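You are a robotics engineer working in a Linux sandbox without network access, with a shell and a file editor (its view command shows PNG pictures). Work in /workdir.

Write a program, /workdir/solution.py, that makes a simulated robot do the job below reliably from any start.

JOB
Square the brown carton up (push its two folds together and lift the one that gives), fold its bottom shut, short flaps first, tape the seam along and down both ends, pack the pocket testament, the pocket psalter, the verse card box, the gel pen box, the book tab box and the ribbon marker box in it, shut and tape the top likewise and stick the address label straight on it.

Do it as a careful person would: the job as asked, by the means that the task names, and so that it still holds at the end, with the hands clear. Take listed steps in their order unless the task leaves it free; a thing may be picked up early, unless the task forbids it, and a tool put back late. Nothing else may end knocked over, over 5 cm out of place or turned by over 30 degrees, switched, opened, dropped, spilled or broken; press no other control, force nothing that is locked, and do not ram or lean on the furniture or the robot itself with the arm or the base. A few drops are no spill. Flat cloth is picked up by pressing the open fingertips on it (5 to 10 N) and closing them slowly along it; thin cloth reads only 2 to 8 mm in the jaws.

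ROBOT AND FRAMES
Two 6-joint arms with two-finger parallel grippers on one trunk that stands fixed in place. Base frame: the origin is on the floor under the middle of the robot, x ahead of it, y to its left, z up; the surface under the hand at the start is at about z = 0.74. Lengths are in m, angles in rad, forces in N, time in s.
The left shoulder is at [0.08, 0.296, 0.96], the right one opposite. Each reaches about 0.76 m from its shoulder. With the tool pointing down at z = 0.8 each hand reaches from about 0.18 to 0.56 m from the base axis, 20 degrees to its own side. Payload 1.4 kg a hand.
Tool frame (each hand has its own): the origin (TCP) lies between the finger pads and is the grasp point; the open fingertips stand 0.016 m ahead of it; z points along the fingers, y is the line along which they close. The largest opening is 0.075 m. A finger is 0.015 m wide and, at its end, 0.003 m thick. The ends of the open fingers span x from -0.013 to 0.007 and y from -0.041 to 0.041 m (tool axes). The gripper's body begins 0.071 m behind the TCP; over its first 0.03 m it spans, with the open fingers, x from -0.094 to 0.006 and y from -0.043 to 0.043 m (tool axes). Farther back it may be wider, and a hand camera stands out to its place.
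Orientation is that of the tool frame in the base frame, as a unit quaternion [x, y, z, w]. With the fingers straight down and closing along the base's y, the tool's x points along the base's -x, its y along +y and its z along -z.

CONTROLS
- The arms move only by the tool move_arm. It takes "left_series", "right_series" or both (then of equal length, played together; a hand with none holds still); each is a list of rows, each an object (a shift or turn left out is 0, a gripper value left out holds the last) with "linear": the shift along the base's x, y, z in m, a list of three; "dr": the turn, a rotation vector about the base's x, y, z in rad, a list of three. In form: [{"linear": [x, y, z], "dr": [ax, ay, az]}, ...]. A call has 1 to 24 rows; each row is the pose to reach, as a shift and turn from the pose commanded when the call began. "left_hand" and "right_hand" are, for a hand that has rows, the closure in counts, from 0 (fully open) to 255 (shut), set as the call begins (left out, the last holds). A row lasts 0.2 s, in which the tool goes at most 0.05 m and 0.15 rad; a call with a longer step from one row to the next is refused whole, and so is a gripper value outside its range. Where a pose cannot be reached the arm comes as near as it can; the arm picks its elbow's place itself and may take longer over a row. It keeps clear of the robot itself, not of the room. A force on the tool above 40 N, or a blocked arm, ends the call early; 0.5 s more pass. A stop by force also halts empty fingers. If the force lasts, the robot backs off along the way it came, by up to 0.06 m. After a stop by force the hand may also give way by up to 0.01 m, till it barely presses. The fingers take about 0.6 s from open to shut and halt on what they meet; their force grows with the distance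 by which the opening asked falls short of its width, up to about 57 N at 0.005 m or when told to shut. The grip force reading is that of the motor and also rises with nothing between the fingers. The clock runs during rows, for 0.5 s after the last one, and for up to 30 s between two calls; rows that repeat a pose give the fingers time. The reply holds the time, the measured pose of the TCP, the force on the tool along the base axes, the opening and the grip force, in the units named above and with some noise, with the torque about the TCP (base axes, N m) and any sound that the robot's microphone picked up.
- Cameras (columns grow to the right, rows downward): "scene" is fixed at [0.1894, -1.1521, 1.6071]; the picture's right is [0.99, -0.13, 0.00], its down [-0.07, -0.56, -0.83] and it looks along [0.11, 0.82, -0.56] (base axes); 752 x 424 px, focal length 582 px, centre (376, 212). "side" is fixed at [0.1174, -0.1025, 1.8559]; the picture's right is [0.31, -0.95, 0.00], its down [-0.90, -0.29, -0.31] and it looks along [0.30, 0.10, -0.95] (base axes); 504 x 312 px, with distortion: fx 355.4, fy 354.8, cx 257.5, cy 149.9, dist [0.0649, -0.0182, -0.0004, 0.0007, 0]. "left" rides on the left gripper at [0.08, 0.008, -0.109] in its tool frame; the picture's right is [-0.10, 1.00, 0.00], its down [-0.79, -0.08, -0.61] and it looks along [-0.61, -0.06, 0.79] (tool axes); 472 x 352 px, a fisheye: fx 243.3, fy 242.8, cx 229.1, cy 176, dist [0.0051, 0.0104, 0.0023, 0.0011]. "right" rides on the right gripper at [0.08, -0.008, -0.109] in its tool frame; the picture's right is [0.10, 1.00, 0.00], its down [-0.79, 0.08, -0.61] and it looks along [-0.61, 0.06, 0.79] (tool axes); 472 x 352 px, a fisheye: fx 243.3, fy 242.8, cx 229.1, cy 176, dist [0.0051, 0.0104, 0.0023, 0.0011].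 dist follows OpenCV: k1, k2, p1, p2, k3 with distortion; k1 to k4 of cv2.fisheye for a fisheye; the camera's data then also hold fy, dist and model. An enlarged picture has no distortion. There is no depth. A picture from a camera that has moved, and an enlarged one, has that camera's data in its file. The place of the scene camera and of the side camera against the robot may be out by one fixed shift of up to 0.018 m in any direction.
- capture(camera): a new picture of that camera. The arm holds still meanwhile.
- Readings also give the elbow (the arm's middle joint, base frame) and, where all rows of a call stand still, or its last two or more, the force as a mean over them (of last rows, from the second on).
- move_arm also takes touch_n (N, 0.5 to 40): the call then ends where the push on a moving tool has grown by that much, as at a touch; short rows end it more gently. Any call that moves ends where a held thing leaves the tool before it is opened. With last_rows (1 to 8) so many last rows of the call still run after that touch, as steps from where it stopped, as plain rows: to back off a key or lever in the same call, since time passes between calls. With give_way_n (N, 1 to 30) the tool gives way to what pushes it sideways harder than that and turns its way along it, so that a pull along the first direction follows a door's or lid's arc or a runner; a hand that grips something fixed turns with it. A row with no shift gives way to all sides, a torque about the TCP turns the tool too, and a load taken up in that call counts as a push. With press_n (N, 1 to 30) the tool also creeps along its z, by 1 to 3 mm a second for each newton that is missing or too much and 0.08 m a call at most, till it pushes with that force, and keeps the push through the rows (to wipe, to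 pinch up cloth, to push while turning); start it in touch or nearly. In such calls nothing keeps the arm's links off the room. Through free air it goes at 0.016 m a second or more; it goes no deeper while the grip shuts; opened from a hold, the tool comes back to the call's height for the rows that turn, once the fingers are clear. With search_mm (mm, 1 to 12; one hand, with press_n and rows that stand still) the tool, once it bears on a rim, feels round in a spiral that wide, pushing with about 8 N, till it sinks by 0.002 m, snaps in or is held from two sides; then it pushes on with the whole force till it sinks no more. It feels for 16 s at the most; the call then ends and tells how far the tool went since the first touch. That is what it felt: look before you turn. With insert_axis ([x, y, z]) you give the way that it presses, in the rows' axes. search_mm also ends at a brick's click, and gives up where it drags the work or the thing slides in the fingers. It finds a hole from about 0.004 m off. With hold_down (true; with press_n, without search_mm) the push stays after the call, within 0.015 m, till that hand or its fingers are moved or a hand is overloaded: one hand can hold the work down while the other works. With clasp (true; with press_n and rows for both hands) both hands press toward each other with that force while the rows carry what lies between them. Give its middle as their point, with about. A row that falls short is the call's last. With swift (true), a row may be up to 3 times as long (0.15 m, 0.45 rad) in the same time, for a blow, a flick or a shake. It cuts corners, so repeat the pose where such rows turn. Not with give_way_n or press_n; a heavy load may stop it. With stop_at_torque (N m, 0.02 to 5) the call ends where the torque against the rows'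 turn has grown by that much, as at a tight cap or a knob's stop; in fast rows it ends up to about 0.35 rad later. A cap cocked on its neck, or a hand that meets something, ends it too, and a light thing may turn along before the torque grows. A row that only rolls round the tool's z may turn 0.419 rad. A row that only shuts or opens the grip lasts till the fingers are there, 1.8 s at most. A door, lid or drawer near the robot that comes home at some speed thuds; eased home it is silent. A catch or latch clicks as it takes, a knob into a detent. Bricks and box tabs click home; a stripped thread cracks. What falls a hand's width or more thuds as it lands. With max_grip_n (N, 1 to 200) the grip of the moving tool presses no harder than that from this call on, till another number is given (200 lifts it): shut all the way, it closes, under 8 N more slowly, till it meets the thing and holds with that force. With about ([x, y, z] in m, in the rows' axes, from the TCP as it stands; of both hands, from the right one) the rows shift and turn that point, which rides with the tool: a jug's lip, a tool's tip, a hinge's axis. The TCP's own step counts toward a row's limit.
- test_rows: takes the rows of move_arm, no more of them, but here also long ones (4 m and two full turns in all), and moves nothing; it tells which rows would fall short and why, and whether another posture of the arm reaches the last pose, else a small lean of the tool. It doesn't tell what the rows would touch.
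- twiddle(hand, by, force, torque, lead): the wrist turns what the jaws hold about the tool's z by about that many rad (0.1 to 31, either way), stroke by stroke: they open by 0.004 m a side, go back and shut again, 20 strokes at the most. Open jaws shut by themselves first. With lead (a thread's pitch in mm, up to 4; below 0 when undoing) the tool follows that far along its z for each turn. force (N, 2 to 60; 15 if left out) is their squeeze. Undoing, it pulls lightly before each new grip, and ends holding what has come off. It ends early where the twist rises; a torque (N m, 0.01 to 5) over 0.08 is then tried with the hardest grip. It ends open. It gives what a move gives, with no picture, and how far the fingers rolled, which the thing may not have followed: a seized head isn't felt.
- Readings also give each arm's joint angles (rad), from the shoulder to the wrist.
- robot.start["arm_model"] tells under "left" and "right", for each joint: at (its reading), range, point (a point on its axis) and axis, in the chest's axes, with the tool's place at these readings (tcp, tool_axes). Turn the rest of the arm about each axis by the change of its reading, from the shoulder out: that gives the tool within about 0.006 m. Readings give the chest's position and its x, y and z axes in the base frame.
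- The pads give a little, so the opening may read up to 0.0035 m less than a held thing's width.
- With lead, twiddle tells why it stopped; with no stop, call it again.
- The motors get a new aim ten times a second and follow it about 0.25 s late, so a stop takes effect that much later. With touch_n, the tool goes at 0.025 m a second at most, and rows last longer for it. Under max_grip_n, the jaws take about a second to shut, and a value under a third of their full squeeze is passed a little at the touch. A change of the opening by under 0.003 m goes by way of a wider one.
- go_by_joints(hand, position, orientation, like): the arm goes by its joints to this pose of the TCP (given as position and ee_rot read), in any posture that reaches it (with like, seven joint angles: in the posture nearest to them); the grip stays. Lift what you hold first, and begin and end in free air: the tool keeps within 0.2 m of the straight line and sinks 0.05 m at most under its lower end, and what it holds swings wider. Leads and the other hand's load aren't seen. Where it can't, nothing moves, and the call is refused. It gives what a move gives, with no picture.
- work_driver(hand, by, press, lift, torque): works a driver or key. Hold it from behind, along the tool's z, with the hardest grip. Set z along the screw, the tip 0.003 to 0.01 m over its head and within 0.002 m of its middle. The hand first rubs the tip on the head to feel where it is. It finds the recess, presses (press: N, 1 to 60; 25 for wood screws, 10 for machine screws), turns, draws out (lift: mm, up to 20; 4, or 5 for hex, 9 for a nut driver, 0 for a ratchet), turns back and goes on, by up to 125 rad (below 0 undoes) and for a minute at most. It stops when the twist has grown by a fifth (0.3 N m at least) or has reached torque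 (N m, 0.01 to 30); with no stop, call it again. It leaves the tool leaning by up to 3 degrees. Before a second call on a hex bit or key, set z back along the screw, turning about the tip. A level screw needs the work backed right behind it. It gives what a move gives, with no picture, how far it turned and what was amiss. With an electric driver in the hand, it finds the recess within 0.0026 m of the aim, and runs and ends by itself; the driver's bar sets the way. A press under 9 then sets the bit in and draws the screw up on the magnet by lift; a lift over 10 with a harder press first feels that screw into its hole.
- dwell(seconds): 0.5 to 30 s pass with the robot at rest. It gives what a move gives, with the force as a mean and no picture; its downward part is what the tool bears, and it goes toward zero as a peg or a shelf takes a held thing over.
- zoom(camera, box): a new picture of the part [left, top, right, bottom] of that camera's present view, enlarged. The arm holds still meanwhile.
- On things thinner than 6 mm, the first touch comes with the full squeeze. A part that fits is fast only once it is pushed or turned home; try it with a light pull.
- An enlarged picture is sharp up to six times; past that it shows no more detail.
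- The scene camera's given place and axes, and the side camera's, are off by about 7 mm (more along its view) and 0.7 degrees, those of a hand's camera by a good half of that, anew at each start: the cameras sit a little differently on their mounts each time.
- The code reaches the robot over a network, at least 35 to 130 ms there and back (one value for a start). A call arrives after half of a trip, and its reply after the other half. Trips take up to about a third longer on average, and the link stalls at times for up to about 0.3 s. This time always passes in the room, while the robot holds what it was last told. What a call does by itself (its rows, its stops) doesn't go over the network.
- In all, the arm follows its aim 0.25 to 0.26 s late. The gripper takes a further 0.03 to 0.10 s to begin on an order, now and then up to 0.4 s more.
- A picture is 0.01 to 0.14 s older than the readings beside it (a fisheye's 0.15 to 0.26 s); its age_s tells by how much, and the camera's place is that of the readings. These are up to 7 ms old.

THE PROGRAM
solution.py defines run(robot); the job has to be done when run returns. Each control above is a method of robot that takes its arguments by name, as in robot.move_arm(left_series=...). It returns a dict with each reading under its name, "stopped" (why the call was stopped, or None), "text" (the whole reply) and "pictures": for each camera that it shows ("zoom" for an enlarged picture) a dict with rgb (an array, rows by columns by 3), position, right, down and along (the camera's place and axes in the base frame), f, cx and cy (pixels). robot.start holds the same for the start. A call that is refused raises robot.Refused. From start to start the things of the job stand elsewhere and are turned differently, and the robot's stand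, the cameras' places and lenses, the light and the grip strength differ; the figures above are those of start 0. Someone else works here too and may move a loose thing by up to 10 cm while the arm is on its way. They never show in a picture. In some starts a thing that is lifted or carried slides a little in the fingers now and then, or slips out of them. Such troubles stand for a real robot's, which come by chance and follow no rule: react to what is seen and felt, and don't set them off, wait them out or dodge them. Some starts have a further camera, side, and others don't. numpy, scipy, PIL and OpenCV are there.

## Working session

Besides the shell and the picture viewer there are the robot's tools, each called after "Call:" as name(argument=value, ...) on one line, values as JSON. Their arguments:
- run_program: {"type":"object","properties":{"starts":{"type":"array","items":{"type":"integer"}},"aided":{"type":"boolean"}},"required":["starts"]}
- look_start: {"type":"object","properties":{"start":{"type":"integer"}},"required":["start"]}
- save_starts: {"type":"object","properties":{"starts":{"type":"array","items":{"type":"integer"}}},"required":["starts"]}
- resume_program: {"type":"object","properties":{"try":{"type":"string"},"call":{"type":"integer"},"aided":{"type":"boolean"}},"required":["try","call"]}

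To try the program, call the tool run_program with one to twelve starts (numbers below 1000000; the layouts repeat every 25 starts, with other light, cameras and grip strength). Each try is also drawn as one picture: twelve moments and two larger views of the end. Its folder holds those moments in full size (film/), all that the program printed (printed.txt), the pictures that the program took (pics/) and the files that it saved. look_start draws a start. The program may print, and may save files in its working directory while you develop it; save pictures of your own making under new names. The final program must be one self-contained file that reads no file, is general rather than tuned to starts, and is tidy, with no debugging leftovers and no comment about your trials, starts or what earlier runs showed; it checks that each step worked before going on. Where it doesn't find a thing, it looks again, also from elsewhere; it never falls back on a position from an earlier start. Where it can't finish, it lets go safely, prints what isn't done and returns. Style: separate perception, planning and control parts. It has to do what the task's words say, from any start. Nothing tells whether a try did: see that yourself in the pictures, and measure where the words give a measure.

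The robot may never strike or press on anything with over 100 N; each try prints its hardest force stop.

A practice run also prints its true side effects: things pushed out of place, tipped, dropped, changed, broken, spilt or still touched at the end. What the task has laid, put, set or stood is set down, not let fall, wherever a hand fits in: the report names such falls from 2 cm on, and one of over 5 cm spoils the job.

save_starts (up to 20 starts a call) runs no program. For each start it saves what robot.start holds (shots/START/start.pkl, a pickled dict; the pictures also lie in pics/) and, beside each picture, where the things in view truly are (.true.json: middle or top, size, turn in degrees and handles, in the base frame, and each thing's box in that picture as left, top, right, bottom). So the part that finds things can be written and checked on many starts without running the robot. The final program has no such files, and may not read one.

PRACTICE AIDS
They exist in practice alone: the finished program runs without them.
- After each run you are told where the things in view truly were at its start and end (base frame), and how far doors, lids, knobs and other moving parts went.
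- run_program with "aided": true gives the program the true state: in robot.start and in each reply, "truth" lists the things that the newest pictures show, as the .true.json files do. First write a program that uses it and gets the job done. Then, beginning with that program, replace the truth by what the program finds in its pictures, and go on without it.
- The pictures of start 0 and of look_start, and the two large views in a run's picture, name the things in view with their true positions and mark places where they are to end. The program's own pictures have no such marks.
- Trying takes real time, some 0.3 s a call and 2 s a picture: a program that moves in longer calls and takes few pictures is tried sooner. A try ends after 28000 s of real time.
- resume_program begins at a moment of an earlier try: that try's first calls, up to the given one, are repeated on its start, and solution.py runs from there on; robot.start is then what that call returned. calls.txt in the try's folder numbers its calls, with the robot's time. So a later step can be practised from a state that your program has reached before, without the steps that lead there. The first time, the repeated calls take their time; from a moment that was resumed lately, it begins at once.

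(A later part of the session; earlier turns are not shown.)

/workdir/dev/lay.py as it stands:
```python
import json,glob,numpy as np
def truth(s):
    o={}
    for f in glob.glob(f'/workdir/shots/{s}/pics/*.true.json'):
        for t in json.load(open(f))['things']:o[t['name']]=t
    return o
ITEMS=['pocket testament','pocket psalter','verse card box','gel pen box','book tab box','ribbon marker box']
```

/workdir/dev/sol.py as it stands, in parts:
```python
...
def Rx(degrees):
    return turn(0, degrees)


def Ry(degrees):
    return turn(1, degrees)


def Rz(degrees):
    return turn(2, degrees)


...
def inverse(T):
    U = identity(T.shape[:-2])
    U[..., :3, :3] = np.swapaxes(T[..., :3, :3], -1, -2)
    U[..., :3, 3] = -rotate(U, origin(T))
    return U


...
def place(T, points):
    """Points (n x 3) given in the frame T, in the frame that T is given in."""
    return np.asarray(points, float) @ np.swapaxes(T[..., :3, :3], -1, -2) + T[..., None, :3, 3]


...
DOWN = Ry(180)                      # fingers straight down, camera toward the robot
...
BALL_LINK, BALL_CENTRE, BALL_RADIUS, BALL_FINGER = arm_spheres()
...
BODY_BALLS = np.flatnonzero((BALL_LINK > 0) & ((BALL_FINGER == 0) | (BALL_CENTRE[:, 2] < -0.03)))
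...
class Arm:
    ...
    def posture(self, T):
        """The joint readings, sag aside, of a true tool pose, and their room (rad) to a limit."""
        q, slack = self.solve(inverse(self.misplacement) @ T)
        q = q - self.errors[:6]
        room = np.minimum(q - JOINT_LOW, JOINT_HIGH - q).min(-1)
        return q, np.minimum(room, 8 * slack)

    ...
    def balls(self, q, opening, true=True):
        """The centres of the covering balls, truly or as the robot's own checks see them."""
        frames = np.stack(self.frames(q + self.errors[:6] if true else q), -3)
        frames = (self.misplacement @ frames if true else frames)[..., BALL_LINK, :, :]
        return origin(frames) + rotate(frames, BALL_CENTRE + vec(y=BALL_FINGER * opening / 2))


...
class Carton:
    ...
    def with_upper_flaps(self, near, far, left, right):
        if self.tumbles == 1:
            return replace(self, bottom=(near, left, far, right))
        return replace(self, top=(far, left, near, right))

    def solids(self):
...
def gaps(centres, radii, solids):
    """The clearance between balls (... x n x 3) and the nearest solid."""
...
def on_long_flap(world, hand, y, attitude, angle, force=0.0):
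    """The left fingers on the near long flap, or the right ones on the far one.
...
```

```bash
cd /workdir; cat src/54_plan_tape.py src/56_plan_goods.py
```

```text
# ======================================================================================
# Planning: the tape gun
# ======================================================================================

GRIP_ALONG = -0.245                 # where the handle is held
WORK_PITCH = 142                    # the grip's pitch at which both end walls are within reach
END_WALL = HALF_LENGTH + BOARD / 2
STICK = 9.0                         # the roller's push that makes the tape stick


def gun_grip(pitch, along=0.0, across=0.0):
    """The tool in the gun's frame; at pitch 0 it points down on the lying gun."""
    return at(GRIP_ALONG + along, GUN_HANDLE_Y, across) @ Ry(-pitch) @ DOWN


def bearing_gun(world, gun, grip, force=(0, 0, 0), weight=GUN_WEIGHT):
    """What to aim at so that the held gun gets to a pose and its roller exerts the force."""
    arm, (roller, balance) = world.arms["right"], place(inverse(grip), [(0, 0, 0), GUN_BALANCE])
    return arm.pressing(arm.pressing(gun @ grip, (0, 0, weight), balance), force, roller)


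def reared(gun, angle, slide=0.0):
    """The lying gun with its handle raised by that angle, the roller's end still on the table."""
    foot = at(ROLLER, 0, -GUN_HALF_WIDTH)
    return gun @ at(slide) @ foot @ Ry(angle) @ inverse(foot)


def plan_take_gun(world):
    """Grip the handle lightly and rear the gun up, so that it swivels to the working grip."""
    gun, arm = world.gun, world.arms["right"]
    work = dict(touch=("table",), ignore=("gun",))

    def build(pitch, rear, slide):
        share = np.linspace(0, 1, 18)[1:]
        swivel = reared(gun, rear * share, slide * share) @ gun_grip(pitch + (WORK_PITCH - pitch) * share)
        return {"hover": Move({"right": at(z=0.07) @ gun @ gun_grip(pitch)}, opening={"right": 0.05}),
                "lower": Move({"right": gun @ gun_grip(pitch)}, 0.02, 1, touch=("table", "gun")),
                "swivel": Move({"right": arm.pressing(swivel, (0, 0, GUN_WEIGHT / 2))}, 0.015, 2, **work),
                "lift": Move({"right": at(z=0.06) @ swivel[-1]}, 0.015, **work)}

    return Planner(world).tune(build, pitch=(20, 8, 35), rear=(62, 50, 76), slide=(0, -0.03, 0.08))


def plan_put_gun(world, home, held):
    """The reverse of taking it; held is the measured grip's pitch, along and across."""
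    arm = world.arms["right"]
    work = dict(touch=("table",))

    def build(pitch, rear, slide):
        share = np.linspace(1, 0, 18)
        guns = reared(home, rear * share, slide * share)
        swivel = guns @ gun_grip(pitch + (held[0] - pitch) * share, *held[1:])
        return {"hover": Move({"right": bearing_gun(world, at(z=0.045) @ guns[0], gun_grip(*held))}),
                "land": Move({"right": swivel[0]}, 0.008, 2, **work),
                "swivel": Move({"right": arm.pressing(swivel, (0, 0, 1.5))}, 0.015, 2, **work),
                "free": Move({"right": at(z=0.08) @ swivel[-1]}, 0.03, opening={"right": 0.05}, **work)}

    return Planner(replace(world, load={})).tune(build, pitch=(20, 8, 35), rear=(62, 50, 76),
                                                 slide=(0, -0.03, 0.08))


def rolling(world, grip, stations, step=0.006, rest=0):
    """Lead the roller through stations (y, z, tilt, force y, force z) in the seam's plane."""
    mouth = world.carton.mouth
    y, z, tilt, force_y, force_z = np.array(stations, float).T
    gun = mouth @ at(0, y, z) @ Ry(90) @ Rz(tilt)
    aim = bearing_gun(world, gun, grip, rotate(mouth, vec(0, force_y, force_z)))
    return Move({"right": aim}, step, rest, touch=("carton",))


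def strip_end(world, grip, stations, run_tilt, end_tilt):
    """Along the seam, clear round the right edge and down the wall, where the blade is tipped in."""
    wall = -END_WALL - ROLLER
    lead = partial(rolling, world, grip)
    return {"lay": lead(stations + [(0.005 - END_WALL, ROLLER, run_tilt, 0, -STICK),
                                    (wall, ROLLER, end_tilt, 0, -2)]),
            "round": lead([(wall - 0.016, ROLLER - 0.004, end_tilt, 0, 0),
                           (wall - 0.014, -0.018, end_tilt, 0, 0)], 0.008),
            "meet": lead([(wall, -0.018, end_tilt, STICK, 0)], rest=1),
            "down": lead([(wall, -0.055, end_tilt, STICK, 0)], rest=1),
            "cut": lead([(wall, -0.058, 32, 5, 0)], 0.012, rest=1),
            "off": lead([(wall - 0.03, -0.05, 35, 0, 0), (wall - 0.025, 0.03, 45, 0, 0)], 0.02)}


def plan_tack(world, grip):
    """Two fingertips shut the long flaps while a short strip is laid toward the right."""
    mouth, left = world.carton.mouth, world.arms["left"]

    def build(hold_y, hold_lean, start_y, run_tilt, end_tilt):
        def fingers(z, force):
            tool = mouth @ at(0, hold_y, z) @ Rx(-hold_lean) @ Rz(-90) @ DOWN @ FROM_TIP
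            return left.pressing(tool, vec(z=-np.asarray(force)))

        return {"hover": Move({"left": fingers(0.085, 0)}, opening={"left": 0.066}),
                "hold": Move({"left": fingers([0.05, 0.025, 0], [0, 6, 16])}, 0.008, 1,
                             touch=("carton",)),
                "near": rolling(world, grip, [(start_y, 0.06, run_tilt, 0, 0)]),
                **strip_end(world, grip, [(start_y, ROLLER + 0.01, run_tilt, 0, 0),
                                          (start_y, ROLLER, run_tilt, 0, -STICK)], run_tilt, end_tilt)}

    shut = replace(world, carton=world.carton.with_upper_flaps(90, 90, 90, 90))
    return Planner(shut).tune(build, hold_y=(0.07, 0.04, 0.09), hold_lean=(35, 10, 55),
                              start_y=(-0.03, -0.06, 0), run_tilt=(45, 25, 60),
                              end_tilt=(57, 52, 65))


def plan_strip(world, grip):
    """The left hand steadies the carton while one strip is laid from wall to wall."""
    mouth, left = world.carton.mouth, world.arms["left"]
    wall = END_WALL + ROLLER

    def build(hold_y, hold_yaw, hold_lean, start_tilt, run_tilt, end_tilt):
        spread = min(0.07, 0.024 / max(abs(sin(hold_yaw)), 0.1))

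        def fingers(z, force):
            tool = mouth @ at(-0.058, hold_y, z) @ Rz(hold_yaw) @ Ry(-hold_lean) @ DOWN @ FROM_TIP
            return left.pressing(tool, vec(z=-np.asarray(force)))

        stations = [(END_WALL - 0.02, ROLLER, start_tilt + 8, 0, -STICK - 2)]
        return {"hover": Move({"left": fingers(0.04, 0)}, opening={"left": spread}),
                "hold": Move({"left": fingers([0.01, 0], [0, 21])}, 0.008, 1, touch=("carton",)),
                "near": rolling(world, grip, [(0, 0.05, run_tilt, 0, 0),
                                              (wall + 0.02, 0.035, start_tilt + 10, 0, 0),
                                              (wall + 0.02, -0.048, start_tilt, 0, 0)], 0.02),
                "set": rolling(world, grip, [(wall, -0.048, start_tilt, -6, 0)], rest=2),
                "up": rolling(world, grip, [(wall, -0.012, start_tilt, -6, 0)]),
                "crest": rolling(world, grip, [(wall, 0, start_tilt, -3.5, 0),
                                               (wall - 0.002, 0.009, start_tilt, -1.5, -3),
                                               (END_WALL + 0.006, ROLLER, start_tilt, 0, -STICK - 2)]),
                **strip_end(world, grip, stations, run_tilt, end_tilt)}

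    return Planner(world).tune(build, hold_y=(0.065, -0.02, 0.075), hold_yaw=(-30, -60, 10),
                               hold_lean=(70, 35, 72), start_tilt=(10, 5, 13),
                               run_tilt=(45, 25, 60), end_tilt=(57, 52, 65))
# ======================================================================================
# Planning: the goods and the label
# ======================================================================================

# The goods in the order of packing, each with the x of its pile at the carton's right end.
PILES = {"pocket testament": -0.030, "gel pen box": 0.036, "pocket psalter": -0.030,
         "ribbon marker box": 0.036, "verse card box": -0.030, "book tab box": 0.036}
FLOOR = 0.008                       # the carton's floor over the table
TIP_HEIGHT = 0.009                  # of the fingertips over the underside of what they hold


def item_grip(name, pitch, roll):
    """The tool in the item's frame, leaning so that hand and camera fit into the carton."""
    along = max(0.012, ITEMS[name][0] / 2 - 0.035)
    return at(along, 0, TIP_HEIGHT) @ Rx(roll) @ Ry(-pitch) @ DOWN @ FROM_TIP


def plan_pick(world, name, rounds=60):
    planner, opening = Planner(world), min(FULL_OPENING, ITEMS[name][1] + 0.022)
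    work = dict(touch=("table", *world.items), ignore=(name,))

    def tuned(ground):
        def build(pitch, roll):
            tool = ground @ item_grip(name, pitch, roll)
            return {"hover": Move({"left": at(z=0.05) @ tool}, opening={"left": opening}),
                    "lower": Move({"left": tool}, 0.015, 1, **work)}

        return planner.tune(build, rounds, pitch=(35, 30, 40), roll=(0, -4, 4))

    return max((tuned(world.items[name] @ Rz(yaw)) for yaw in (0, 180)), key=lambda plan: plan.room)


def drag_goal(world, name):
    """The nearest place with a free way to it at which an item can be picked up."""
    ground = world.items[name]
    others = [s for key, group in world.obstacles().items() if key not in (name, "table") for s in group]
    balls, radii = filling_balls(item_solids(name, ground))
    needed = min(0.008, gaps(balls, radii, others).min() - 0.001)
    for length in np.arange(0.03, 0.26, 0.025):
        for bearing in range(0, 360, 20):
            way = length * vec(cos(bearing), sin(bearing))
            goal = shift(way) @ ground
            inward = way @ (vec(0.46, 0.28, TABLE) - origin(ground)) > 0
            swept = balls + np.linspace(0, way, 12)[:, None]
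            if inward and gaps(swept, radii, others).min() >= needed:
                if plan_pick(replace(world, items={**world.items, name: goal}), name, 0).room > 0.9:
                    return shift(way + 0.006 * unit(way)) @ ground
    raise Setback(f"there is no way to bring the {name} within reach")


def plan_drag(world, name, goal):
    """Press the fingertips on an item and draw it over the table."""
    ground, arm = world.items[name], world.arms["left"]
    outward, way = origin(ground) - origin(arm.foot), origin(goal) - origin(ground)
    bearing = np.degrees(np.arctan2(outward[1], outward[0]))
    work = dict(touch=("table", *world.items), ignore=(name,))

    def build(pitch, yaw, short):
        def finger(share, z, force):
            tool = (shift(origin(ground) + share * way) @ Rz(bearing) @ at(-short, 0, ITEMS[name][2] + z)
                    @ Rz(yaw) @ Ry(-pitch) @ DOWN @ at(-0.006) @ FROM_TIP)
            return {"left": arm.pressing(tool, force * (vec(z=-1) + 0.9 * share * unit(way)))}

        return {"hover": Move(finger(0, 0.04, 0), opening={"left": 0.016}),
                "press": Move(finger(0, 0, 5), 0.008, 1, **work),
                "draw": Move(finger(1, 0, 5), 0.01, 1, **work),
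                "free": Move(finger(1, 0.05, 0), 0.015, **work)}

    return Planner(world).tune(build, pitch=(25, -10, 66), yaw=(0, -60, 60), short=(0, 0, 0.012))


def plan_stow(world, name, grip):
    """Lower the held item on its pile, the hand leaning away from the nearer long wall."""
    length, width = ITEMS[name][:2]
    pile_x = PILES[name]
    height = sum(ITEMS[other][2] for other in world.packed if PILES[other] == pile_x)
    floor = world.carton.ground @ at(z=FLOOR + height)
    nearest_end = length / 2 - HALF_LENGTH + 0.008
    inside = dict(touch=("carton", "table", "packed"))

    def build(y, lean, entry_x, entry_y, entry_lean):
        def tool(x, y, z, lean):
            return floor @ at(x, y, z + abs(sin(lean)) * width / 2) @ Ry(-lean) @ Rz(-90) @ grip

        lean *= np.sign(pile_x)
        rim = 2 * LONG_HINGE + FLAP - height
        way = blend(tool(entry_x, y + entry_y, rim + 0.025, entry_lean), tool(pile_x, y, 0.03, lean),
                    np.linspace(0, 1, 9))
        return {"hover": Move({"left": way[0]}, **inside),
                "enter": Move({"left": way[1:]}, 0.02, **inside),
                "land": Move({"left": tool(pile_x, y, 0.002, lean)}, 0.007, 1, **inside),
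                "free": Move({"left": way[::-1]}, 0.03, opening={"left": width + 0.007}, **inside)}

    plan = Planner(world).tune(build, y=(max(-0.052, nearest_end), nearest_end, -0.02), lean=(10, 0, 18),
                               entry_x=(pile_x / 3, -0.03, 0.03), entry_y=(0.005, 0, 0.04),
                               entry_lean=(5, -10, 25))
    return plan, floor @ at(pile_x, plan.values["y"]) @ Rz(90)


def plan_peel(world):
    """Pinch the label's free end, one finger over and one under it, and lift it off."""
    def build(pitch, yaw):
        def pinch(x, z):
            return {"right": world.feeder @ at(-0.03) @ Rz(yaw) @ at(x, 0, z) @ Ry(pitch - 90)
                    @ Rz(-90) @ DOWN @ FROM_TIP}

        return {"hover": Move(pinch(-0.04, 0.04), opening={"right": 0.031}),
                "enter": Move(pinch([-0.04, 0], 0), 0.01, 2, touch=("feeder",)),
                "peel": Move(pinch([0, 0.01, 0, 0], [0.02, 0.045, 0.08, 0.13]), 0.006,
                             touch=("feeder",))}

    return Planner(world).tune(build, pitch=(30, 25, 48), yaw=(0, -35, 35))


LABEL_X = -0.039                    # the middle of the near long flap


def plan_label(world, pitch, yaw):
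    """Lay the label along the near flap, far end first; the left hand presses it on."""
    mouth, left = world.carton.mouth, world.arms["left"]
    work = dict(touch=("carton",))

    def build(y, lean, forward):
        def lay(back, z):
            return {"right": mouth @ at(LABEL_X, y - 0.03) @ Rz(yaw) @ at(0, -np.asarray(back), z)
                    @ Rx(90 - pitch) @ DOWN @ FROM_TIP}

        def press(along, z, force):
            tool = (mouth @ at(LABEL_X, y + np.asarray(along), z) @ Rz(forward) @ Rx(-lean) @ Rz(-90)
                    @ DOWN @ FROM_TIP)
            return left.pressing(tool, vec(z=-np.asarray(force)))

        dabs = [press(along, [0.015, 0.004, 0.015], [0, 8, 0]) for along in (0.015, -0.01, -0.035)]
        return {"hover": Move({**lay(-0.015, 0.09), "left": press(0.13, 0.06, 0)},
                              opening={"left": 0.036}),
                "lay": Move(lay([-0.015, -0.005, 0], [0.045, 0.025, 0.005]), 0.007, 1, **work),
                "press": Move({"left": press(0.038, [0.03, 0.004], [0, 8])}, 0.01, 1, **work),
                "open": Move(lay(0, 0.016), rest=3, opening={"right": 0.025}, **work),
                "out": Move(lay([0.045, 0.08, 0.15], [0.025, 0.035, 0.06]), 0.008, **work),
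                "dab": Move({"left": path(press(0.038, 0.015, 0), *dabs)}, 0.008, **work),
                "free": Move({"left": press(0, 0.06, 0)}, **work)}

    return Planner(world).tune(build, y=(0, -0.03, 0.03), lean=(45, 30, 60), forward=(0, -10, 30))
```

```bash
cd /workdir; cat src/60_control.py src/70_job.py; cat dev/rig.py; cat tools/sol tools/build tools/dry tools/log tools/v tools/py
```

```text
# ======================================================================================
# Control
# ======================================================================================

class Control:
    """Plays moves on the robot and keeps the latest readings."""

    ROWS = 24

    def __init__(self, robot, world):
        self.robot, self.world = robot, world
        self.reply = robot.start
        self.heard = []
        for hand in HANDS:
            world.aim[hand] = self.reading(hand)

    def reading(self, hand):
        return tool_reading(self.reply, hand)

    def tool(self, hand):
        """Where the tool truly is, as far as the readings tell."""
        return self.world.arms[hand].true(self.reading(hand))

    def tip(self, hand):
        return origin(self.tool(hand) @ inverse(FROM_TIP))

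    def width(self, hand):
        return self.reply[f"{hand}_gripper_width"]

    def wait(self, seconds):
        self.reply = self.robot.dwell(seconds=seconds)

    def play(self, *moves, **options):
        """Play moves one after the other; a stop or a row that falls short is a setback."""
        self.heard = []
        for move in moves:
            arms, aim = self.world.arms, self.world.aim
            spin = min(0.13, 0.04 + 3 * move.step)
            true = subdivide({hand: path(self.world.tool(hand), poses)
                              for hand, poses in move.paths.items()}, move.step, spin)
            rows = subdivide({hand: path(aim[hand], arms[hand].reading(poses[1:]))
                              for hand, poses in true.items()}, 0.048, 0.145)
            rows = {hand: path(poses[1:], *[poses[-1]] * move.rest) for hand, poses in rows.items()}
            self.world.opening.update(move.opening)
            closures = {f"{hand}_hand": int(round(255 * (1 - opening / FULL_OPENING)))
                        for hand, opening in move.opening.items()}
            for first in range(0, max(map(len, rows.values())), self.ROWS):
                batch = {hand: poses[first:first + self.ROWS] for hand, poses in rows.items()}
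                self.send(batch, {**closures, **options})

    def send(self, rows, options):
        series = {}
        for hand, poses in rows.items():
            steps = zip(*difference(self.world.aim[hand], poses))
            series[f"{hand}_series"] = [{"linear": move.tolist(), "dr": spin.tolist()}
                                        for move, spin in steps]
        self.reply = self.robot.move_arm(**series, **options)
        lines = self.reply["text"].splitlines()
        for line in lines:
            if line.startswith("heard:"):
                self.heard += line[len("heard:"):].replace(",", " ").split()
        trouble = self.reply["stopped"] or next((l for l in lines if "out of reach" in l), None)
        for hand, poses in rows.items():
            self.world.aim[hand] = self.reading(hand) if trouble else poses[-1]
        if trouble:
            raise Setback(trouble)

    def grip(self, hand, force=200):
        """Shut the fingers with at most that force; gives the width of what they hold."""
        still = Move({hand: self.world.tool(hand)}, rest=5, opening={hand: 0.0})
        self.play(still, max_grip_n=force)
        self.world.opening[hand] = self.width(hand)
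        return self.width(hand)

    def release(self, hand, opening):
        self.play(Move({hand: self.world.tool(hand)}, rest=2, opening={hand: opening}),
                  max_grip_n=200)
        self.world.load.pop(hand, None)
# ======================================================================================
# The job
# ======================================================================================

LEAST_ROOM = -0.7       # the covering balls are this much more cautious than need be
SWIVEL_GRIP = 12
GUN_STANDBY = np.array([-0.75, -0.35, -0.35, 0.55, 0.0, 0.0])


class Job:
    def __init__(self, robot):
        self.world = World()
        self.control = Control(robot, self.world)
        self.zone = None
        self.gun_home = None
        self.held = None
        self.label_grip = None

    def steps(self):
        taping = [("take the tape gun", self.take_gun), ("tack the seam", self.tack),
                  ("tape the seam", self.tape), ("put the tape gun back", self.put_gun)]
        goods = [(f"pack the {name}", partial(self.pack, name)) for name in PILES]
        return [("find the things", self.survey), ("square the carton", self.square),
                ("stand it bottom up", self.tumble), ("fold the bottom", self.fold), *taping,
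                ("lay it down", self.tumble), ("stand it upright", self.tumble), *goods,
                ("fold the top", self.fold), *taping,
                ("peel the label", self.peel), ("stick the label on", self.stick)]

    # ---- moving about ----

    def go(self, move):
        """Bring the hands to the poses of a move, one after the other, through free air."""
        world, waiting = self.world, list(move.paths)
        for attempts_left in (2, 1, 0):
            for hand in list(waiting):
                opening = {h: width for h, width in move.opening.items() if h == hand}
                try:
                    way = Planner(world).route(hand, path(move.paths[hand])[0], opening.get(hand, 0))
                except Setback:
                    if attempts_left:
                        continue
                    raise
                self.control.play(Move({hand: way}, 0.048, opening=opening))
                waiting.remove(hand)

    def begin(self, plan):
        """Go to the start of a manoeuvre; gives its other moves."""
        if plan.room < LEAST_ROOM:
            raise Setback("there is no room for the hands")
        moves = dict(plan.moves)
        self.go(moves.pop("hover"))
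        return moves

    def stand_back(self):
        """Take both hands away from the carton, the empty ones facing it."""
        world = self.world
        for hand in HANDS:
            if hand == "right" and self.held is not None:
                self.go(Move({hand: world.arms[hand].tool(GUN_STANDBY)}))
            else:
                self.begin(plan_look(world, hand, origin(world.carton.middle), 0.42, 48))

    # ---- the carton ----

    def square(self):
        world, control = self.world, self.control
        control.play(*self.begin(plan_crack(world)).values())
        self.find_carton(replace(world.carton, wall=23))
        plan = plan_raise(world)
        control.play(*plan.moves.values())
        x, y, _ = origin(world.carton.ground)
        world.carton = Carton(on_table(x, y - plan.values["slide"]), wall=85)
        self.stand_back()
        self.find_carton(world.carton)

    def tumble(self):
        world = self.world
        plan = plan_tumble(world, self.zone)
        self.control.play(*self.begin(plan).values())
        ground = on_table(*(plan.values[key] for key in ("x", "y", "yaw")))
        world.carton = replace(world.carton, ground=ground, tumbles=world.carton.tumbles + 1, wall=90)
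        self.stand_back()
        self.find_carton(world.carton)

    def fold(self):
        world, control = self.world, self.control
        moves = self.begin(plan_short_flaps(world))
        unpin = moves.pop("unpin", None)
        control.play(*moves.values())
        world.carton = world.carton.with_upper_flaps(0, 0, 90, 90)
        hover, *moves = plan_long_flaps(world).moves.values()
        if unpin:
            self.go(hover.of("left"))
            control.play(*(replace(move.of("left"), rest=0) for move in moves[:3]), unpin)
            self.go(hover.of("right"))
            control.play(*(move.of("right") for move in moves[:3]), *moves[3:])
        else:
            self.go(hover)
            control.play(*moves)
        world.carton = world.carton.with_upper_flaps(ROOF, ROOF, 86, 86)
        self.stand_back()
        self.find_carton(world.carton)

    # ---- the tape ----

    def take_gun(self):
        world, control = self.world, self.control
        self.find_gun()
        moves = self.begin(plan_take_gun(world))
        control.play(moves["lower"])
        control.grip("right", SWIVEL_GRIP)
        world.gun = None
        control.play(moves["swivel"])
        control.grip("right")
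        self.held = (WORK_PITCH - 6, 0.0, 0.0)
        world.load["right"] = gun_solids(inverse(gun_grip(*self.held)))
        control.play(moves["lift"])
        self.measure_grip()

    def tack(self):
        world, control = self.world, self.control
        plan = plan_tack(world, gun_grip(*self.held))
        moves = self.begin(plan)
        control.play(moves.pop("hold"))
        world.carton = world.carton.with_upper_flaps(90, 90, 90, 90)
        self.go(moves.pop("near"))
        control.play(*moves.values(), plan.moves["hover"])
        self.stand_back()
        self.find_carton(world.carton)

    def tape(self):
        world, control = self.world, self.control
        self.measure_grip()
        plan = plan_strip(world, gun_grip(*self.held))
        moves = self.begin(plan)
        control.play(moves.pop("hold"))
        self.go(moves["near"])
        control.play(*moves.values(), plan.moves["hover"])
        self.stand_back()
        self.find_carton(world.carton)

    def put_gun(self):
        world, control = self.world, self.control
        self.measure_grip()
        moves = self.begin(plan_put_gun(world, self.gun_home, self.held))
        control.play(moves["land"])
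        control.grip("right", SWIVEL_GRIP)
        control.play(moves["swivel"])
        control.release("right", 0.05)
        world.gun, self.held = self.gun_home, None
        control.play(moves["free"])

    # ---- the goods and the label ----

    def pack(self, name):
        world, control = self.world, self.control
        self.find_item(name)
        plan = plan_pick(world, name)
        if plan.room < 0.3:
            goal = drag_goal(world, name)
            control.play(*self.begin(plan_drag(world, name, goal)).values())
            world.items[name] = goal
            self.find_item(name)
            plan = plan_pick(world, name)
        control.play(self.begin(plan)["lower"])
        control.grip("left", 20)
        grip = item_grip(name, plan.values["pitch"], 0)
        del world.items[name]
        world.load["left"] = item_solids(name, inverse(grip))
        control.play(Move(plan.moves["hover"].paths))
        plan, berth = plan_stow(world, name, grip)
        moves = self.begin(plan)
        control.play(moves["enter"], moves["land"])
        control.release("left", moves["free"].opening["left"])
        world.packed[name] = berth
        control.play(moves["free"])

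    def peel(self):
        world, control = self.world, self.control
        self.find_label()
        plan = plan_peel(world)
        moves = self.begin(plan)
        control.play(moves["enter"])
        control.grip("right", 20)
        control.play(moves["peel"])
        self.label_grip = plan.values

    def stick(self):
        self.control.play(*self.begin(plan_label(self.world, **self.label_grip)).values())
        self.stand_back()
"""dev wrapper: call counting, snapshots, logging, truth-backed perception"""
import sys;sys.path.insert(0,'/workdir/dev')
import sol,pickle,glob,time,traceback
from sol import *
from fake import explain,fmt
class Proxy:
    def __init__(s,robot,n=0):
        s.r=robot;s.n=n;s.start=robot.start;s.Refused=robot.Refused;s.truth={};s.seen={};s.note(robot.start)
        if 'left_position' not in s.start: s.start=s.dwell(seconds=.5)
    def note(s,r):
        if r.get('truth'): s.seen={t['name']:t for t in r['truth']};s.truth.update(s.seen)
    def __getattr__(s,k):
        def f(**kw):
            r=getattr(s.r,k)(**kw);s.n+=1;s.note(r);return r
        return f
    def state(s,only=None):
        o=[]
        for n,t in sorted(s.seen.items()):
            if 'now' in t:
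                if min(abs(t['now']),abs(t['now']-90))>2.5 and 'back wall' not in n and 'right wall' not in n:o.append(''.join(a[0] for a in n.split()[2:4])+f"={t['now']:.0f}")
            elif n in('brown carton',only) or (n=='red tape gun' and JOB[0].held is None):o.append(f"{n.split()[-1]}{t['centre']} y{t['yaw']} t{t['tilt']}")
        return ' '.join(o)
NAMES={};OPT=dict(shots=(),verbose=True)
_tune=Planner.tune
def tune(self,build,*a,**k):
    t=time.time();p=_tune(self,build,*a,**k);n=build.__qualname__.split('.')[0][5:]
    for key,m in p.moves.items(): m.label=f'{n}.{key}'
    if (p.room<.9 or (n!='look' and OPT['verbose'])) and not (n=='pick' and (a==(0,) or p.room<-1)): print(f' plan {n} {p.room:.2f} {time.time()-t:.1f}s',fmt(p.values),explain(self,p.moves,min(.9,p.room+.1)))
    return p
Planner.tune=tune
def roller(c):
    j=JOB[0]
    if j.held is None:return ' TIP'+''.join(str(np.round(place(inverse(j.world.carton.mouth),[c.tip(h)])[0]*1e3).astype(int)) for h in HANDS) if OPT.get('tips') else ''
    G=c.tool('right')@inverse(gun_grip(*j.held));M=inverse(j.world.carton.mouth)@G;t=c.robot.seen.get('red tape gun')
    return f" ROLL{np.round(origin(M)*1e3).astype(int)} t{np.degrees(np.arctan2(M[1,0],-M[2,0])):.0f}"+(f" d{np.round((t['centre']-origin(G@at(-.1415,.0505)))*1e3).astype(int)}" if t else '')
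_play=Control.play
def play(self,*moves,**o):
    heard=[]
    for m in moves:
        lab=getattr(m,'label',None);self.ROWS=OPT.get('trace',{}).get(lab,24)
        try:_play(self,m,**o)
        finally:
            heard+=self.heard
            if (lab or o or self.heard) and OPT['verbose']:
                s=''
                for h in m.paths:
                    e=origin(self.tool(h))-origin(path(m.paths[h])[-1]);s+=f" {h[0]}:e{np.round(e*1e3).astype(int)} F{np.round(self.reply[h+'_ft_force']).astype(int)}"+(f" w={self.width(h)}" if o else '')
                print(f"  #{self.robot.n} {self.reply['time']:.0f}s {lab}{s}{roller(self)}",''.join(h[0] for h in self.heard).upper(),'|',self.robot.state(OPT.get('item')))
            self.heard=heard
        if lab in OPT['shots']: JOB[0].shot(lab)
        if lab in OPT.get('side_shots',()): JOB[0].shot(lab,cam='side')
Control.play=play
_of=Move.of
def of(m,h):
    n=_of(m,h)
    if hasattr(m,'label'):n.label=m.label
    return n
Move.of=of
_send=Control.send
def send(self,rows,o):
    _send(self,rows,o)
    if self.ROWS<24:
        print('     .',*[f"{h[0]}:e{np.round((origin(self.reading(h))-origin(rows[h][-1]))*1e3).astype(int)} F{np.round(self.reply[h+'_ft_force']).astype(int)}" for h in rows],roller(self),''.join(h[0] for h in self.heard).upper(),self.robot.state(OPT.get('item')))
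        if OPT.get('film'):JOB[0].shot('t')
Control.send=send
JOB=[None]
class Dev(Job):
    k=0
    def shot(s,name,X=None,r=.25,cam=None):
        cam=cam or OPT.get('cam','scene');R=s.control.robot
        if cam=='side' and 'side' not in OPT: OPT['side']=R.capture(camera='side')['pictures']['side']
        p=s.scene_data if cam=='scene' else OPT['side'];H,W=p['rgb'].shape[:2];X=origin(s.world.carton.mouth) if X is None else X
        c=(X-p['position'])@np.c_[p['right'],p['down'],p['along']];u=np.array([p['cx'],p['cy']])+p['f']*c[:2]/c[2];r=r*p['f']/c[2]
        z=R.zoom(camera=cam,box=[int(max(0,u[0]-r)),int(max(0,u[1]-r*.8)),int(min(W-1,u[0]+r)),int(min(H-1,u[1]+r*.8))])['pictures']['zoom']
        s.k+=1;cv2.imwrite(f'v{s.k:02d}_{name}.png',z['rgb'][:,:,::-1]);return z
class Aided(Dev):
    def keep(s,name,cams):
        R=s.control.robot;P={c:(s.shot(name,origin(s.world.carton.middle),cam=c) if c=='scene' else R.capture(camera=c)['pictures'][c]) for c in cams}
        pickle.dump((P,R.truth,s.world,s.control.reply),open(f'look_{R.n:03d}_{name}.pkl','wb'))
    def survey(s):
        w=s.world;t=s.control.robot.truth;c=t['brown carton']
        w.arms={h:Arm(h,x) for h,x in pickle.load(open(f'/workdir/dev/cal{s.start}.pkl','rb')).items()}
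        w.carton=Carton(on_table(*c['centre'][:2],c['yaw']+90));w.fixed=fixed_solids(w.carton)
        w.items={n:on_table(*t[n]['centre'][:2],t[n]['yaw']+90) for n in ITEMS}
        l=t['address label'];w.feeder=shift(l['centre'])@Rz(l['yaw']+90)
        x,y,_=origin(w.carton.ground);s.zone=(x-.06,x+.05,y-.12,y-.01)
        w.gun=at(l['centre'][0]+.1415,l['centre'][1]+.14-.0505,.769);s.find_gun();s.gun_home=w.gun
    def find_gun(s):
        w=s.world;R=s.control.robot;R.truth.pop('red tape gun',None)
        for tilt,sw in((20,0),(30,30),(30,-30)):
            s.begin(plan_look(w,'right',origin(w.gun@at(-.14,.05)),.33,tilt,sw));s.control.wait(.5);s.keep('gun',['right'])
            if 'red tape gun' in R.truth:break
        t=R.truth['red tape gun'];w.gun=shift(t['centre'])@Rz(t['yaw'])@at(.1415,-.0505)
    def find_carton(s,c):
        R=s.control.robot;s.control.wait(.5);s.keep('carton',['left','right','scene']);t=R.truth['brown carton'];yaw=(t['yaw']+180)%180-90
        g=on_table(*t['centre'][:2],yaw)@at([0,1,0,-1][c.tumbles]*HALF_WIDTH)
        s.world.carton=replace(c,ground=g,wall=R.truth['brown carton left wall']['now']);print('  carton',origin(g)[:2],yaw,'off',((origin(g)-origin(c.ground))[:2]*1e3).round(),round(yaw-heading(c.ground)),R.state())
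    def find_item(s,n):
        w=s.world;OPT['item']=n;s.begin(plan_look(w,'left',origin(w.items[n]),.3,25));s.control.wait(.5);s.keep('item',['left'])
        t=s.control.robot.truth[n];w.items[n]=on_table(*t['centre'][:2],t['yaw']+90)
    def pack(s,n):
        g=s.world.items[n]
        try:Dev.pack(s,n)
        except Setback as e:
            print('  Setback',e);s.control.release('left',.07);s.world.items[n]=g;Dev.pack(s,n)
    def find_label(s):
        w=s.world;s.begin(plan_look(w,'right',origin(w.feeder),.25,20));s.control.wait(.5);s.keep('label',['right'])
    def measure_grip(s):
        R=s.control.robot;w=s.world;T=s.control.tool('right');R.truth.pop('red tape gun',None)
        s.shot('grip',origin(T@inverse(gun_grip(*s.held))@at(-.14,.05)))
        if 'red tape gun' not in R.truth: s.keep('grip',['left','right'])
        if 'red tape gun' not in R.truth: print('  no gun truth');return
        t=R.truth['red tape gun']
        def res(x):
            G=T@inverse(at(0,x[3])@gun_grip(*x[:3]))
            return np.r_[(origin(G@at(-.1415,.0505))-t['centre'])/.001,(np.degrees(np.arccos(abs(G[2,2])))-t['tilt'])/.4,((heading(G)-t['yaw']+180)%360-180)*np.hypot(*G[:2,0])/.3,np.array(x[1:])/[.01,.01,.001]]
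        r=least_squares(res,[*s.held,0],x_scale=[1,.001,.001,.001]);print('  grip',r.x,r.fun.round(1));s.held=tuple(r.x[:3]);w.load['right']=gun_solids(inverse(gun_grip(*s.held)))
def run(robot,cls,start=None,src=None,step=0,upto=99,**opt):
    OPT.update(opt);R=Proxy(robot);sys.stdout=open('log.txt','w',buffering=1)
    job=JOB[0]=cls(R);job.start=start
    if src:
        n,truth,st=pickle.load(open(glob.glob(f'/workdir/runs/{src:03d}_start{start}*/snap{step:02d}.pkl')[0],'rb'))
        R.n+=n;R.truth={**truth,**R.truth};job.world.__dict__.update(st.pop('world').__dict__);job.__dict__.update(st);job.k=0
    else: job.scene_data=robot.start['pictures']['scene']
    S=job.steps()
    for i in range(step,len(S)+1):
        pickle.dump((R.n,R.truth,{k:v for k,v in job.__dict__.items() if k not in('control','eyes')}),open(f'snap{i:02d}.pkl','wb'))
        print(f'== step {i} call {R.n}',S[i][0] if i<len(S) else 'end')
        if i>upto or i==len(S):
            if OPT.get('end'):job.shot('end',cam=OPT['end'])
            break
        try:S[i][1]()
        except Exception: print('FAIL',[f'{f.name}:{f.lineno}' for f in traceback.extract_tb(sys.exc_info()[2])][1:],repr(sys.exc_info()[1]));job.shot('fail');break
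    return job
#!/bin/bash
# sol 'args': writes a dev solution.py and rebuilds
/workdir/tools/build; printf "import sys; sys.path.insert(0,'/workdir/dev')\nimport rig\ndef run(robot): rig.run(robot,$1)\n" > /workdir/solution.py
#!/bin/bash
# build [out]: joins src/*.py into one file
out=${1:-/workdir/dev/sol.py}; first=1; : > $out.tmp
for f in /workdir/src/*.py; do [ $first = 1 ] || printf '\n\n' >> $out.tmp; first=0; cat $f >> $out.tmp; done; mv $out.tmp $out
OMP_NUM_THREADS=1 python3 /workdir/dev/dry.py
#!/bin/bash
# log [pattern] [run]: the dev log of the last (or given) run
d=${2:+$(ls -d /workdir/runs/${2}_*)}; d=${d:-$(ls -d /workdir/runs/* | sort -V | tail -1)}
grep -E "${1:-.}" $d/log.txt | sed 's/  */ /g; s/\[ /[/g; s/, /,/g' | cut -c1-${W:-170}
#!/bin/bash
# v cols width [glob] [run] : montage of the pictures saved by a run
d=${4:+$(ls -d /workdir/runs/${4}_*)}; d=${d:-$(ls -d /workdir/runs/* | sort -V | tail -1)}
python3 /workdir/tools/mont.py a $1 $2 $(eval ls $d/${3:-v*}.png)
#!/bin/bash
# py script [args]: rebuilds dev/sol.py and runs a dev script against it
/workdir/tools/build; OMP_NUM_THREADS=1 OPENBLAS_NUM_THREADS=1 PYTHONPATH=$PYTHONPATH:/workdir/dev exec python3 "$@"
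```

```bash
cd /workdir; cat solution.py; W=200 tools/log . 060 | tail -40; cat dev/fake.py dev/dry.py; ls runs/060*/
```

```text
import sys; sys.path.insert(0,'/workdir/dev')
import rig
def run(robot): rig.run(robot,rig.Aided,10,57,16,16,tips=1,trace={'long_flaps.fold':4},shots=('long_flaps.lower','long_flaps.press'))
== step 16 call 267 fold the top
 plan short_flaps 1.28 0.0s pin_x=0.028 pin_lean=25 
 #270 681s short_flaps.fold l:e[2 -6 4] F[1 -2 5] r:e[1 3 5] F[1 -2 7] TIP[-16 65 -19][-17 -67 -18] | carton[0.496,-0.03,0.793] y-88.0 t90 lt=111 rt=107
 #272 688s short_flaps.bend l:e[4 -12 4] F[-3 -2 2] TIP[-16 86 -48][-16 -67 -19] | carton[0.496,-0.029,0.792] y-88.0 t90 lt=152 rt=108
 #273 691s short_flaps.out l:e[0 -1 -2] F[-1 1 -3] r:e[0 0 -2] F[2 0 -3] TIP[-15 61 101][-15 -73 104] | carton[0.496,-0.029,0.792] y-88.0 t90 rt=64
 #274 694s short_flaps.turn r:e[0 1 1] F[2 0 3] TIP[-15 60 102][28 -69 32] | carton[0.496,-0.029,0.792] y-88.0 t90 rt=64
 #275 696s short_flaps.pin r:e[15 17 12] F[0 4 12] TIP[-15 60 102][27 -64 -23] | carton[0.497,-0.03,0.792] y-88.0 t90 rt=109
 plan long_flaps 1.13 0.0s near_pitch=3 near_lean=46 far_pitch=32 far_lean=52 
 #281 710s short_flaps.unpin r:e[0 0 -2] F[0 0 -2] TIP[-27 12 -3][28 -59 103] | carton[0.501,-0.032,0.792] y-90.0 t90
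 #283 714s long_flaps.lower r:e[-2 1 2] F[0 1 2] TIP[-27 11 -3][119 -24 56] | carton[0.501,-0.032,0.792] y-90.0 t90
 . r:e[6 1 5] F[9 1 -1] TIP[-27 11 -3][97 -24 55] carton[0.501,-0.032,0.792] y-90.0 t90 ft=8
 . r:e[16 2 12] F[10 2 1] TIP[-27 11 -3][79 -24 51] carton[0.501,-0.032,0.792] y-90.0 t90 ft=20
 . r:e[17 2 11] F[10 2 0] TIP[-27 11 -3][53 -26 42] carton[0.501,-0.032,0.792] y-90.0 t90 ft=39
 . r:e[33 2 24] F[11 0 6] TIP[-28 11 -3][51 -27 41] carton[0.501,-0.034,0.792] y-91.0 t90 ft=39
 . r:e[44 5 36] F[6 -5 16] TIP[-28 11 -3][47 -27 38] carton[0.501,-0.034,0.792] y-91.0 t90 ft=41
 . r:e[45 11 52] F[-6 -14 31] TIP[-28 11 -3][48 -27 33] carton[0.501,-0.034,0.792] y-91.0 t90 ft=42
 #291 724s long_flaps.fold r:e[53 18 81] F[-5 -3 9] TIP[-23 2 10][59 -20 58] | carton[0.503,-0.032,0.792] y-91.0 t90 bt=79 ft=36
FAIL ['fold:1326','play:41','play:1199','send:61','send:1216'] Setback('stopped in row 1 (right hand): the force on the tool passed its limit at 43 N (the readings are from after the stop); the comman
"""worlds built from the saved truth, for offline planning"""
import sys;sys.path.insert(0,'/workdir/dev')
from sol import *
import lay,pickle,time
np.set_printoptions(precision=3,suppress=True,linewidth=200)
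PARKQ={'left':np.array([.3,-.4,.2,1.2,0,0]),'right':np.array([-.3,-.4,.2,1.2,0,0])}
def world(s,seed=None):
    t=lay.truth(s);w=World();c=t['brown carton']
    if seed is not None:
        r=np.random.default_rng(seed);w.arms={h:Arm(h,r.normal(0,.8,18)*Arm.ERROR_SPREAD) for h in HANDS}
    w.carton=Carton(on_table(*c['centre'][:2],c['yaw']+90));w.fixed=fixed_solids(w.carton)
    w.items={n:on_table(*t[n]['centre'][:2],t[n]['yaw']+90) for n in ITEMS}
    l=t['address label'];w.feeder=shift(l['centre'])@Rz(l['yaw']+90)
    w.gun=at(l['centre'][0]+.1415,l['centre'][1]+.14-.0505,.769)
    for h in HANDS:w.aim[h]=w.arms[h].frames(PARKQ[h])[-1]
    return w
def explain(P,moves,lim=.95,n_=2):
    tools,opening=dict(P.tools),dict(P.world.opening);o=[]
    for n,m in moves.items():
        opening.update(m.opening);r=P.rooms(m,tools,opening)
        names=[h[0]+'.'+k for h in HANDS if h in m.paths for k in('joint','free','work','self')]+['arms']
        for k,a in zip(names,r):
            if a.min()<lim:
                x=''
                if 'joint' in k: h='left' if k[0]=='l' else 'right';x=np.degrees(P.world.arms[h].posture(path(m.paths[h])[a.argmin()])[0]).round().astype(int)
                o.append(f'{n}:{k}[{a.argmin()}]={a.min():.2f}{x}')
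        tools.update({h:path(p)[-1] for h,p in m.paths.items()})
    return ' '.join(o[:n_])
def fmt(v): return ' '.join(f'{k}={x:.3g}' for k,x in v.items())
"""plays solution.py (a rig script) on an echoing robot"""
import sys,os,importlib.util;sys.path.insert(0,'/workdir/dev');os.makedirs('/tmp/dry',exist_ok=True);os.chdir('/tmp/dry')
import rig,pickle,lay
from sol import *
class Echo:
    Refused=RuntimeError
    def __init__(s): s.start=pickle.load(open('/workdir/shots/10/start.pkl','rb'));s.t=0
    def rep(s,aim={}):
        w=rig.JOB[0].world;r=dict(s.start,stopped=None,text='',time=s.t)
        for h in HANDS:
            T=aim.get(h,w.aim[h]);r[h+'_position']=origin(T);r[h+'_ee_rot']=Rotation.from_matrix(T[:3,:3]).as_quat();r[h+'_gripper_width']=max(.022,w.opening[h])
        return r
    def dwell(s,seconds): return s.rep()
    def move_arm(s,**k):
        w=rig.JOB[0].world;a={}
        for h in HANDS:
            if h+'_series' in k:
                r=k[h+'_series'][-1];T=twist([0,0,0]+r['dr'])@w.aim[h];T[:3,3]=origin(w.aim[h])+r['linear'];a[h]=T;n=len(k[h+'_series'])
        s.t+=.5+.2*n;return s.rep(a)
A=rig.Aided;rig.Dev.shot=A.keep=A.find_gun=A.measure_grip=lambda *a,**k:None
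A.find_carton=lambda s,c,*a,**k:setattr(s.world,'carton',c)
exec(open('/workdir/solution.py').read());run(Echo());sys.stdout=sys.__stdout__
print(''.join(l[:200].rstrip()+'\n' for l in open('log.txt') if not l.startswith(('  #','     .','=='))))
calls.txt
film
film.png
log.txt
pics
printed.txt
snap16.pkl
solution.py
v01_long_flaps.lower.png
v02_fail.png
```

```bash
cd /workdir; cat > /tmp/a.py <<'E'
from fake import *
import sol
n,truth,st=pickle.load(open('/workdir/runs/060_start10_from057_start10_call267/snap16.pkl','rb')) if 0 else pickle.load(open(__import__('glob').glob('/workdir/runs/060*/snap16.pkl')[0],'rb'))
w=st['world']
for rz in (20,0,-20,-40):
  print('rz',rz)
  for ang in (0,20,40,60,90):
    T=on_long_flap(w,'right',-.025,Rx(52)@Ry(-32)@Rz(rz)@DOWN,ang)
    q,room=w.arms['right'].posture(T);B=w.arms['right'].balls(q,0);L=place(inverse(w.carton.mouth),B)
    g=gaps(B,BALL_RADIUS,w.carton.with_upper_flaps(90,ang,90,90).solids())
    i=BODY_BALLS[g[BODY_BALLS].argmin()]
    cam=np.flatnonzero(BALL_RADIUS==.02)[0]
    print(ang,'room %.2f'%room,'cam',(L[cam]*1e3).round(),'worst',BALL_CENTRE[i],(L[i]*1e3).round(),round(g[i]*1e3), 'tipball',BALL_CENTRE[g.argmin()],round(g.min()*1e3))
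E
tools/py /tmp/a.py; tools/v 2 600 'v*' 060
```

```text
rz 20
0 room 0.99 cam [-36. -99.  74.] worst [-0.004 -0.009 -0.036] [ 84. -66.  79.] -1 tipball [-0.004 -0.009 -0.036] -1
20 room 1.01 cam [-68. -99.  75.] worst [-0.004 -0.009 -0.036] [ 52. -66.  79.] 2 tipball [-0.002 -0.008 -0.022] 1
40 room 0.94 cam [-92. -99.  64.] worst [-0.004 -0.009 -0.036] [ 28. -66.  68.] 3 tipball [-0.002 -0.008 -0.022] 1
60 room 0.85 cam [-108.  -99.   46.] worst [-0.004 -0.009 -0.036] [ 12. -66.  50.] 5 tipball [ 0.    -0.002  0.011] -3
90 room 0.77 cam [-119.  -99.   21.] worst [-0.004 -0.009 -0.036] [  1. -66.  25.] 17 tipball [ 0.    -0.002  0.011] -2
rz 0
0 room 0.97 cam [-39. -78.  98.] worst [-0.004 -0.009 -0.036] [ 83. -66.  78.] -2 tipball [-0.004 -0.009 -0.036] -2
20 room 0.99 cam [-71. -78.  99.] worst [-0.004 -0.009 -0.036] [ 51. -66.  78.] 1 tipball [-0.002 -0.008 -0.022] 0
40 room 0.93 cam [-96. -78.  87.] worst [-0.004 -0.009 -0.036] [ 26. -66.  66.] 2 tipball [-0.002 -0.008 -0.022] -1
60 room 0.83 cam [-112.  -78.   68.] worst [-0.004 -0.009 -0.036] [ 10. -66.  47.] 2 tipball [ 0.    -0.002  0.011] -3
90 room 0.77 cam [-122.  -78.   43.] worst [-0.004 -0.009 -0.036] [ -0. -66.  22.] 14 tipball [ 0.    -0.002  0.011] -2
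rz -20
0 room 0.95 cam [-34. -61. 125.] worst [-0.004 -0.009 -0.036] [ 81. -65.  77.] -3 tipball [-0.004 -0.009 -0.036] -3
20 room 0.94 cam [-66. -61. 125.] worst [-0.004 -0.009 -0.036] [ 48. -65.  77.] 1 tipball [-0.002 -0.008 -0.022] -2
40 room 0.90 cam [-90. -61. 113.] worst [-0.004 -0.009 -0.036] [ 24. -65.  65.] 2 tipball [-0.002 -0.008 -0.022] -2
60 room 0.80 cam [-107.  -61.   93.] worst [-0.004 -0.009 -0.036] [  7. -65.  46.] 2 tipball [ 0.    -0.002  0.011] -4
90 room 0.74 cam [-117.  -61.   68.] worst [-0.005 -0.035 -0.08 ] [ -33. -107.   21.] 10 tipball [ 0.    -0.002  0.011] -2
rz -40
0 room 0.61 cam [-21. -52. 151.] worst [-0.004 -0.009 -0.036] [ 78. -64.  77.] -4 tipball [-0.004 -0.009 -0.036] -4
20 room 0.60 cam [-53. -52. 151.] worst [-0.004 -0.009 -0.036] [ 46. -64.  77.] 1 tipball [-0.002 -0.008 -0.022] -2
40 room 0.59 cam [-77. -52. 139.] worst [-0.004 -0.009 -0.036] [ 22. -64.  65.] 4 tipball [-0.002 -0.008 -0.022] -1
60 room 0.58 cam [-94. -52. 119.] worst [-0.049 -0.01  -0.034] [ 35. -95.  32.] 1 tipball [ 0.    -0.002  0.011] -3
90 room 0.57 cam [-104.  -52.   94.] worst [-0.049 -0.01  -0.034] [ 25. -95.   7.] 1 tipball [ 0.    -0.002  0.011] -2
```

View /workdir/view/a.png

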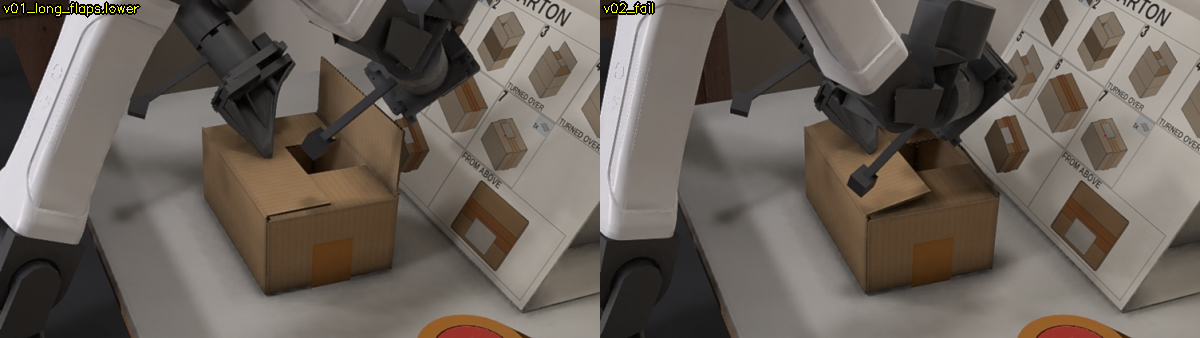

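```bash
cd /workdir; cat > /tmp/a.py <<'E'
from fake import *
n,truth,st=pickle.load(open(__import__('glob').glob('/workdir/runs/060*/snap16.pkl')[0],'rb'))
w=st['world']
for lean,pitch,y in ((46,25,.012),(46,35,.012),(46,45,.012),(46,35,.04),(35,40,.012),(55,35,.03)):
    T=on_long_flap(w,'left',y,Rx(-lean)@Ry(-pitch)@DOWN,90)
    q,room=w.arms['left'].posture(T);B=w.arms['left'].balls(q,0);L=place(inverse(w.carton.mouth),B)
    o=[]
    for ang in (30,40,50,60,70,80):
        S=w.carton.with_upper_flaps(90,ang,90,90).solids()[2:3]
        g=gaps(B,BALL_RADIUS,S);o.append(round(g.min()*1e3))
    cam=np.flatnonzero(BALL_RADIUS==.02)[0]
    print(lean,pitch,y,'room %.2f'%room,o,'cam',(L[cam]*1e3).round())
E
tools/py /tmp/a.py
```

```text
46 25 0.012 room 0.87 [11, 3, 1, 1, 3, 7] cam [-154.   73.   60.]
46 35 0.012 room 0.76 [24, 16, 10, 7, 6, 6] cam [-161.   55.   43.]
46 45 0.012 room 0.68 [37, 26, 18, 11, 6, 5] cam [-162.   35.   24.]
46 35 0.04 room 0.69 [29, 18, 11, 7, 6, 6] cam [-161.   83.   43.]
35 40 0.012 room 0.83 [32, 23, 16, 10, 6, 8] cam [-162.   38.   39.]
55 35 0.03 room 0.63 [29, 20, 11, 5, 5, 7] cam [-163.   79.   35.]
```

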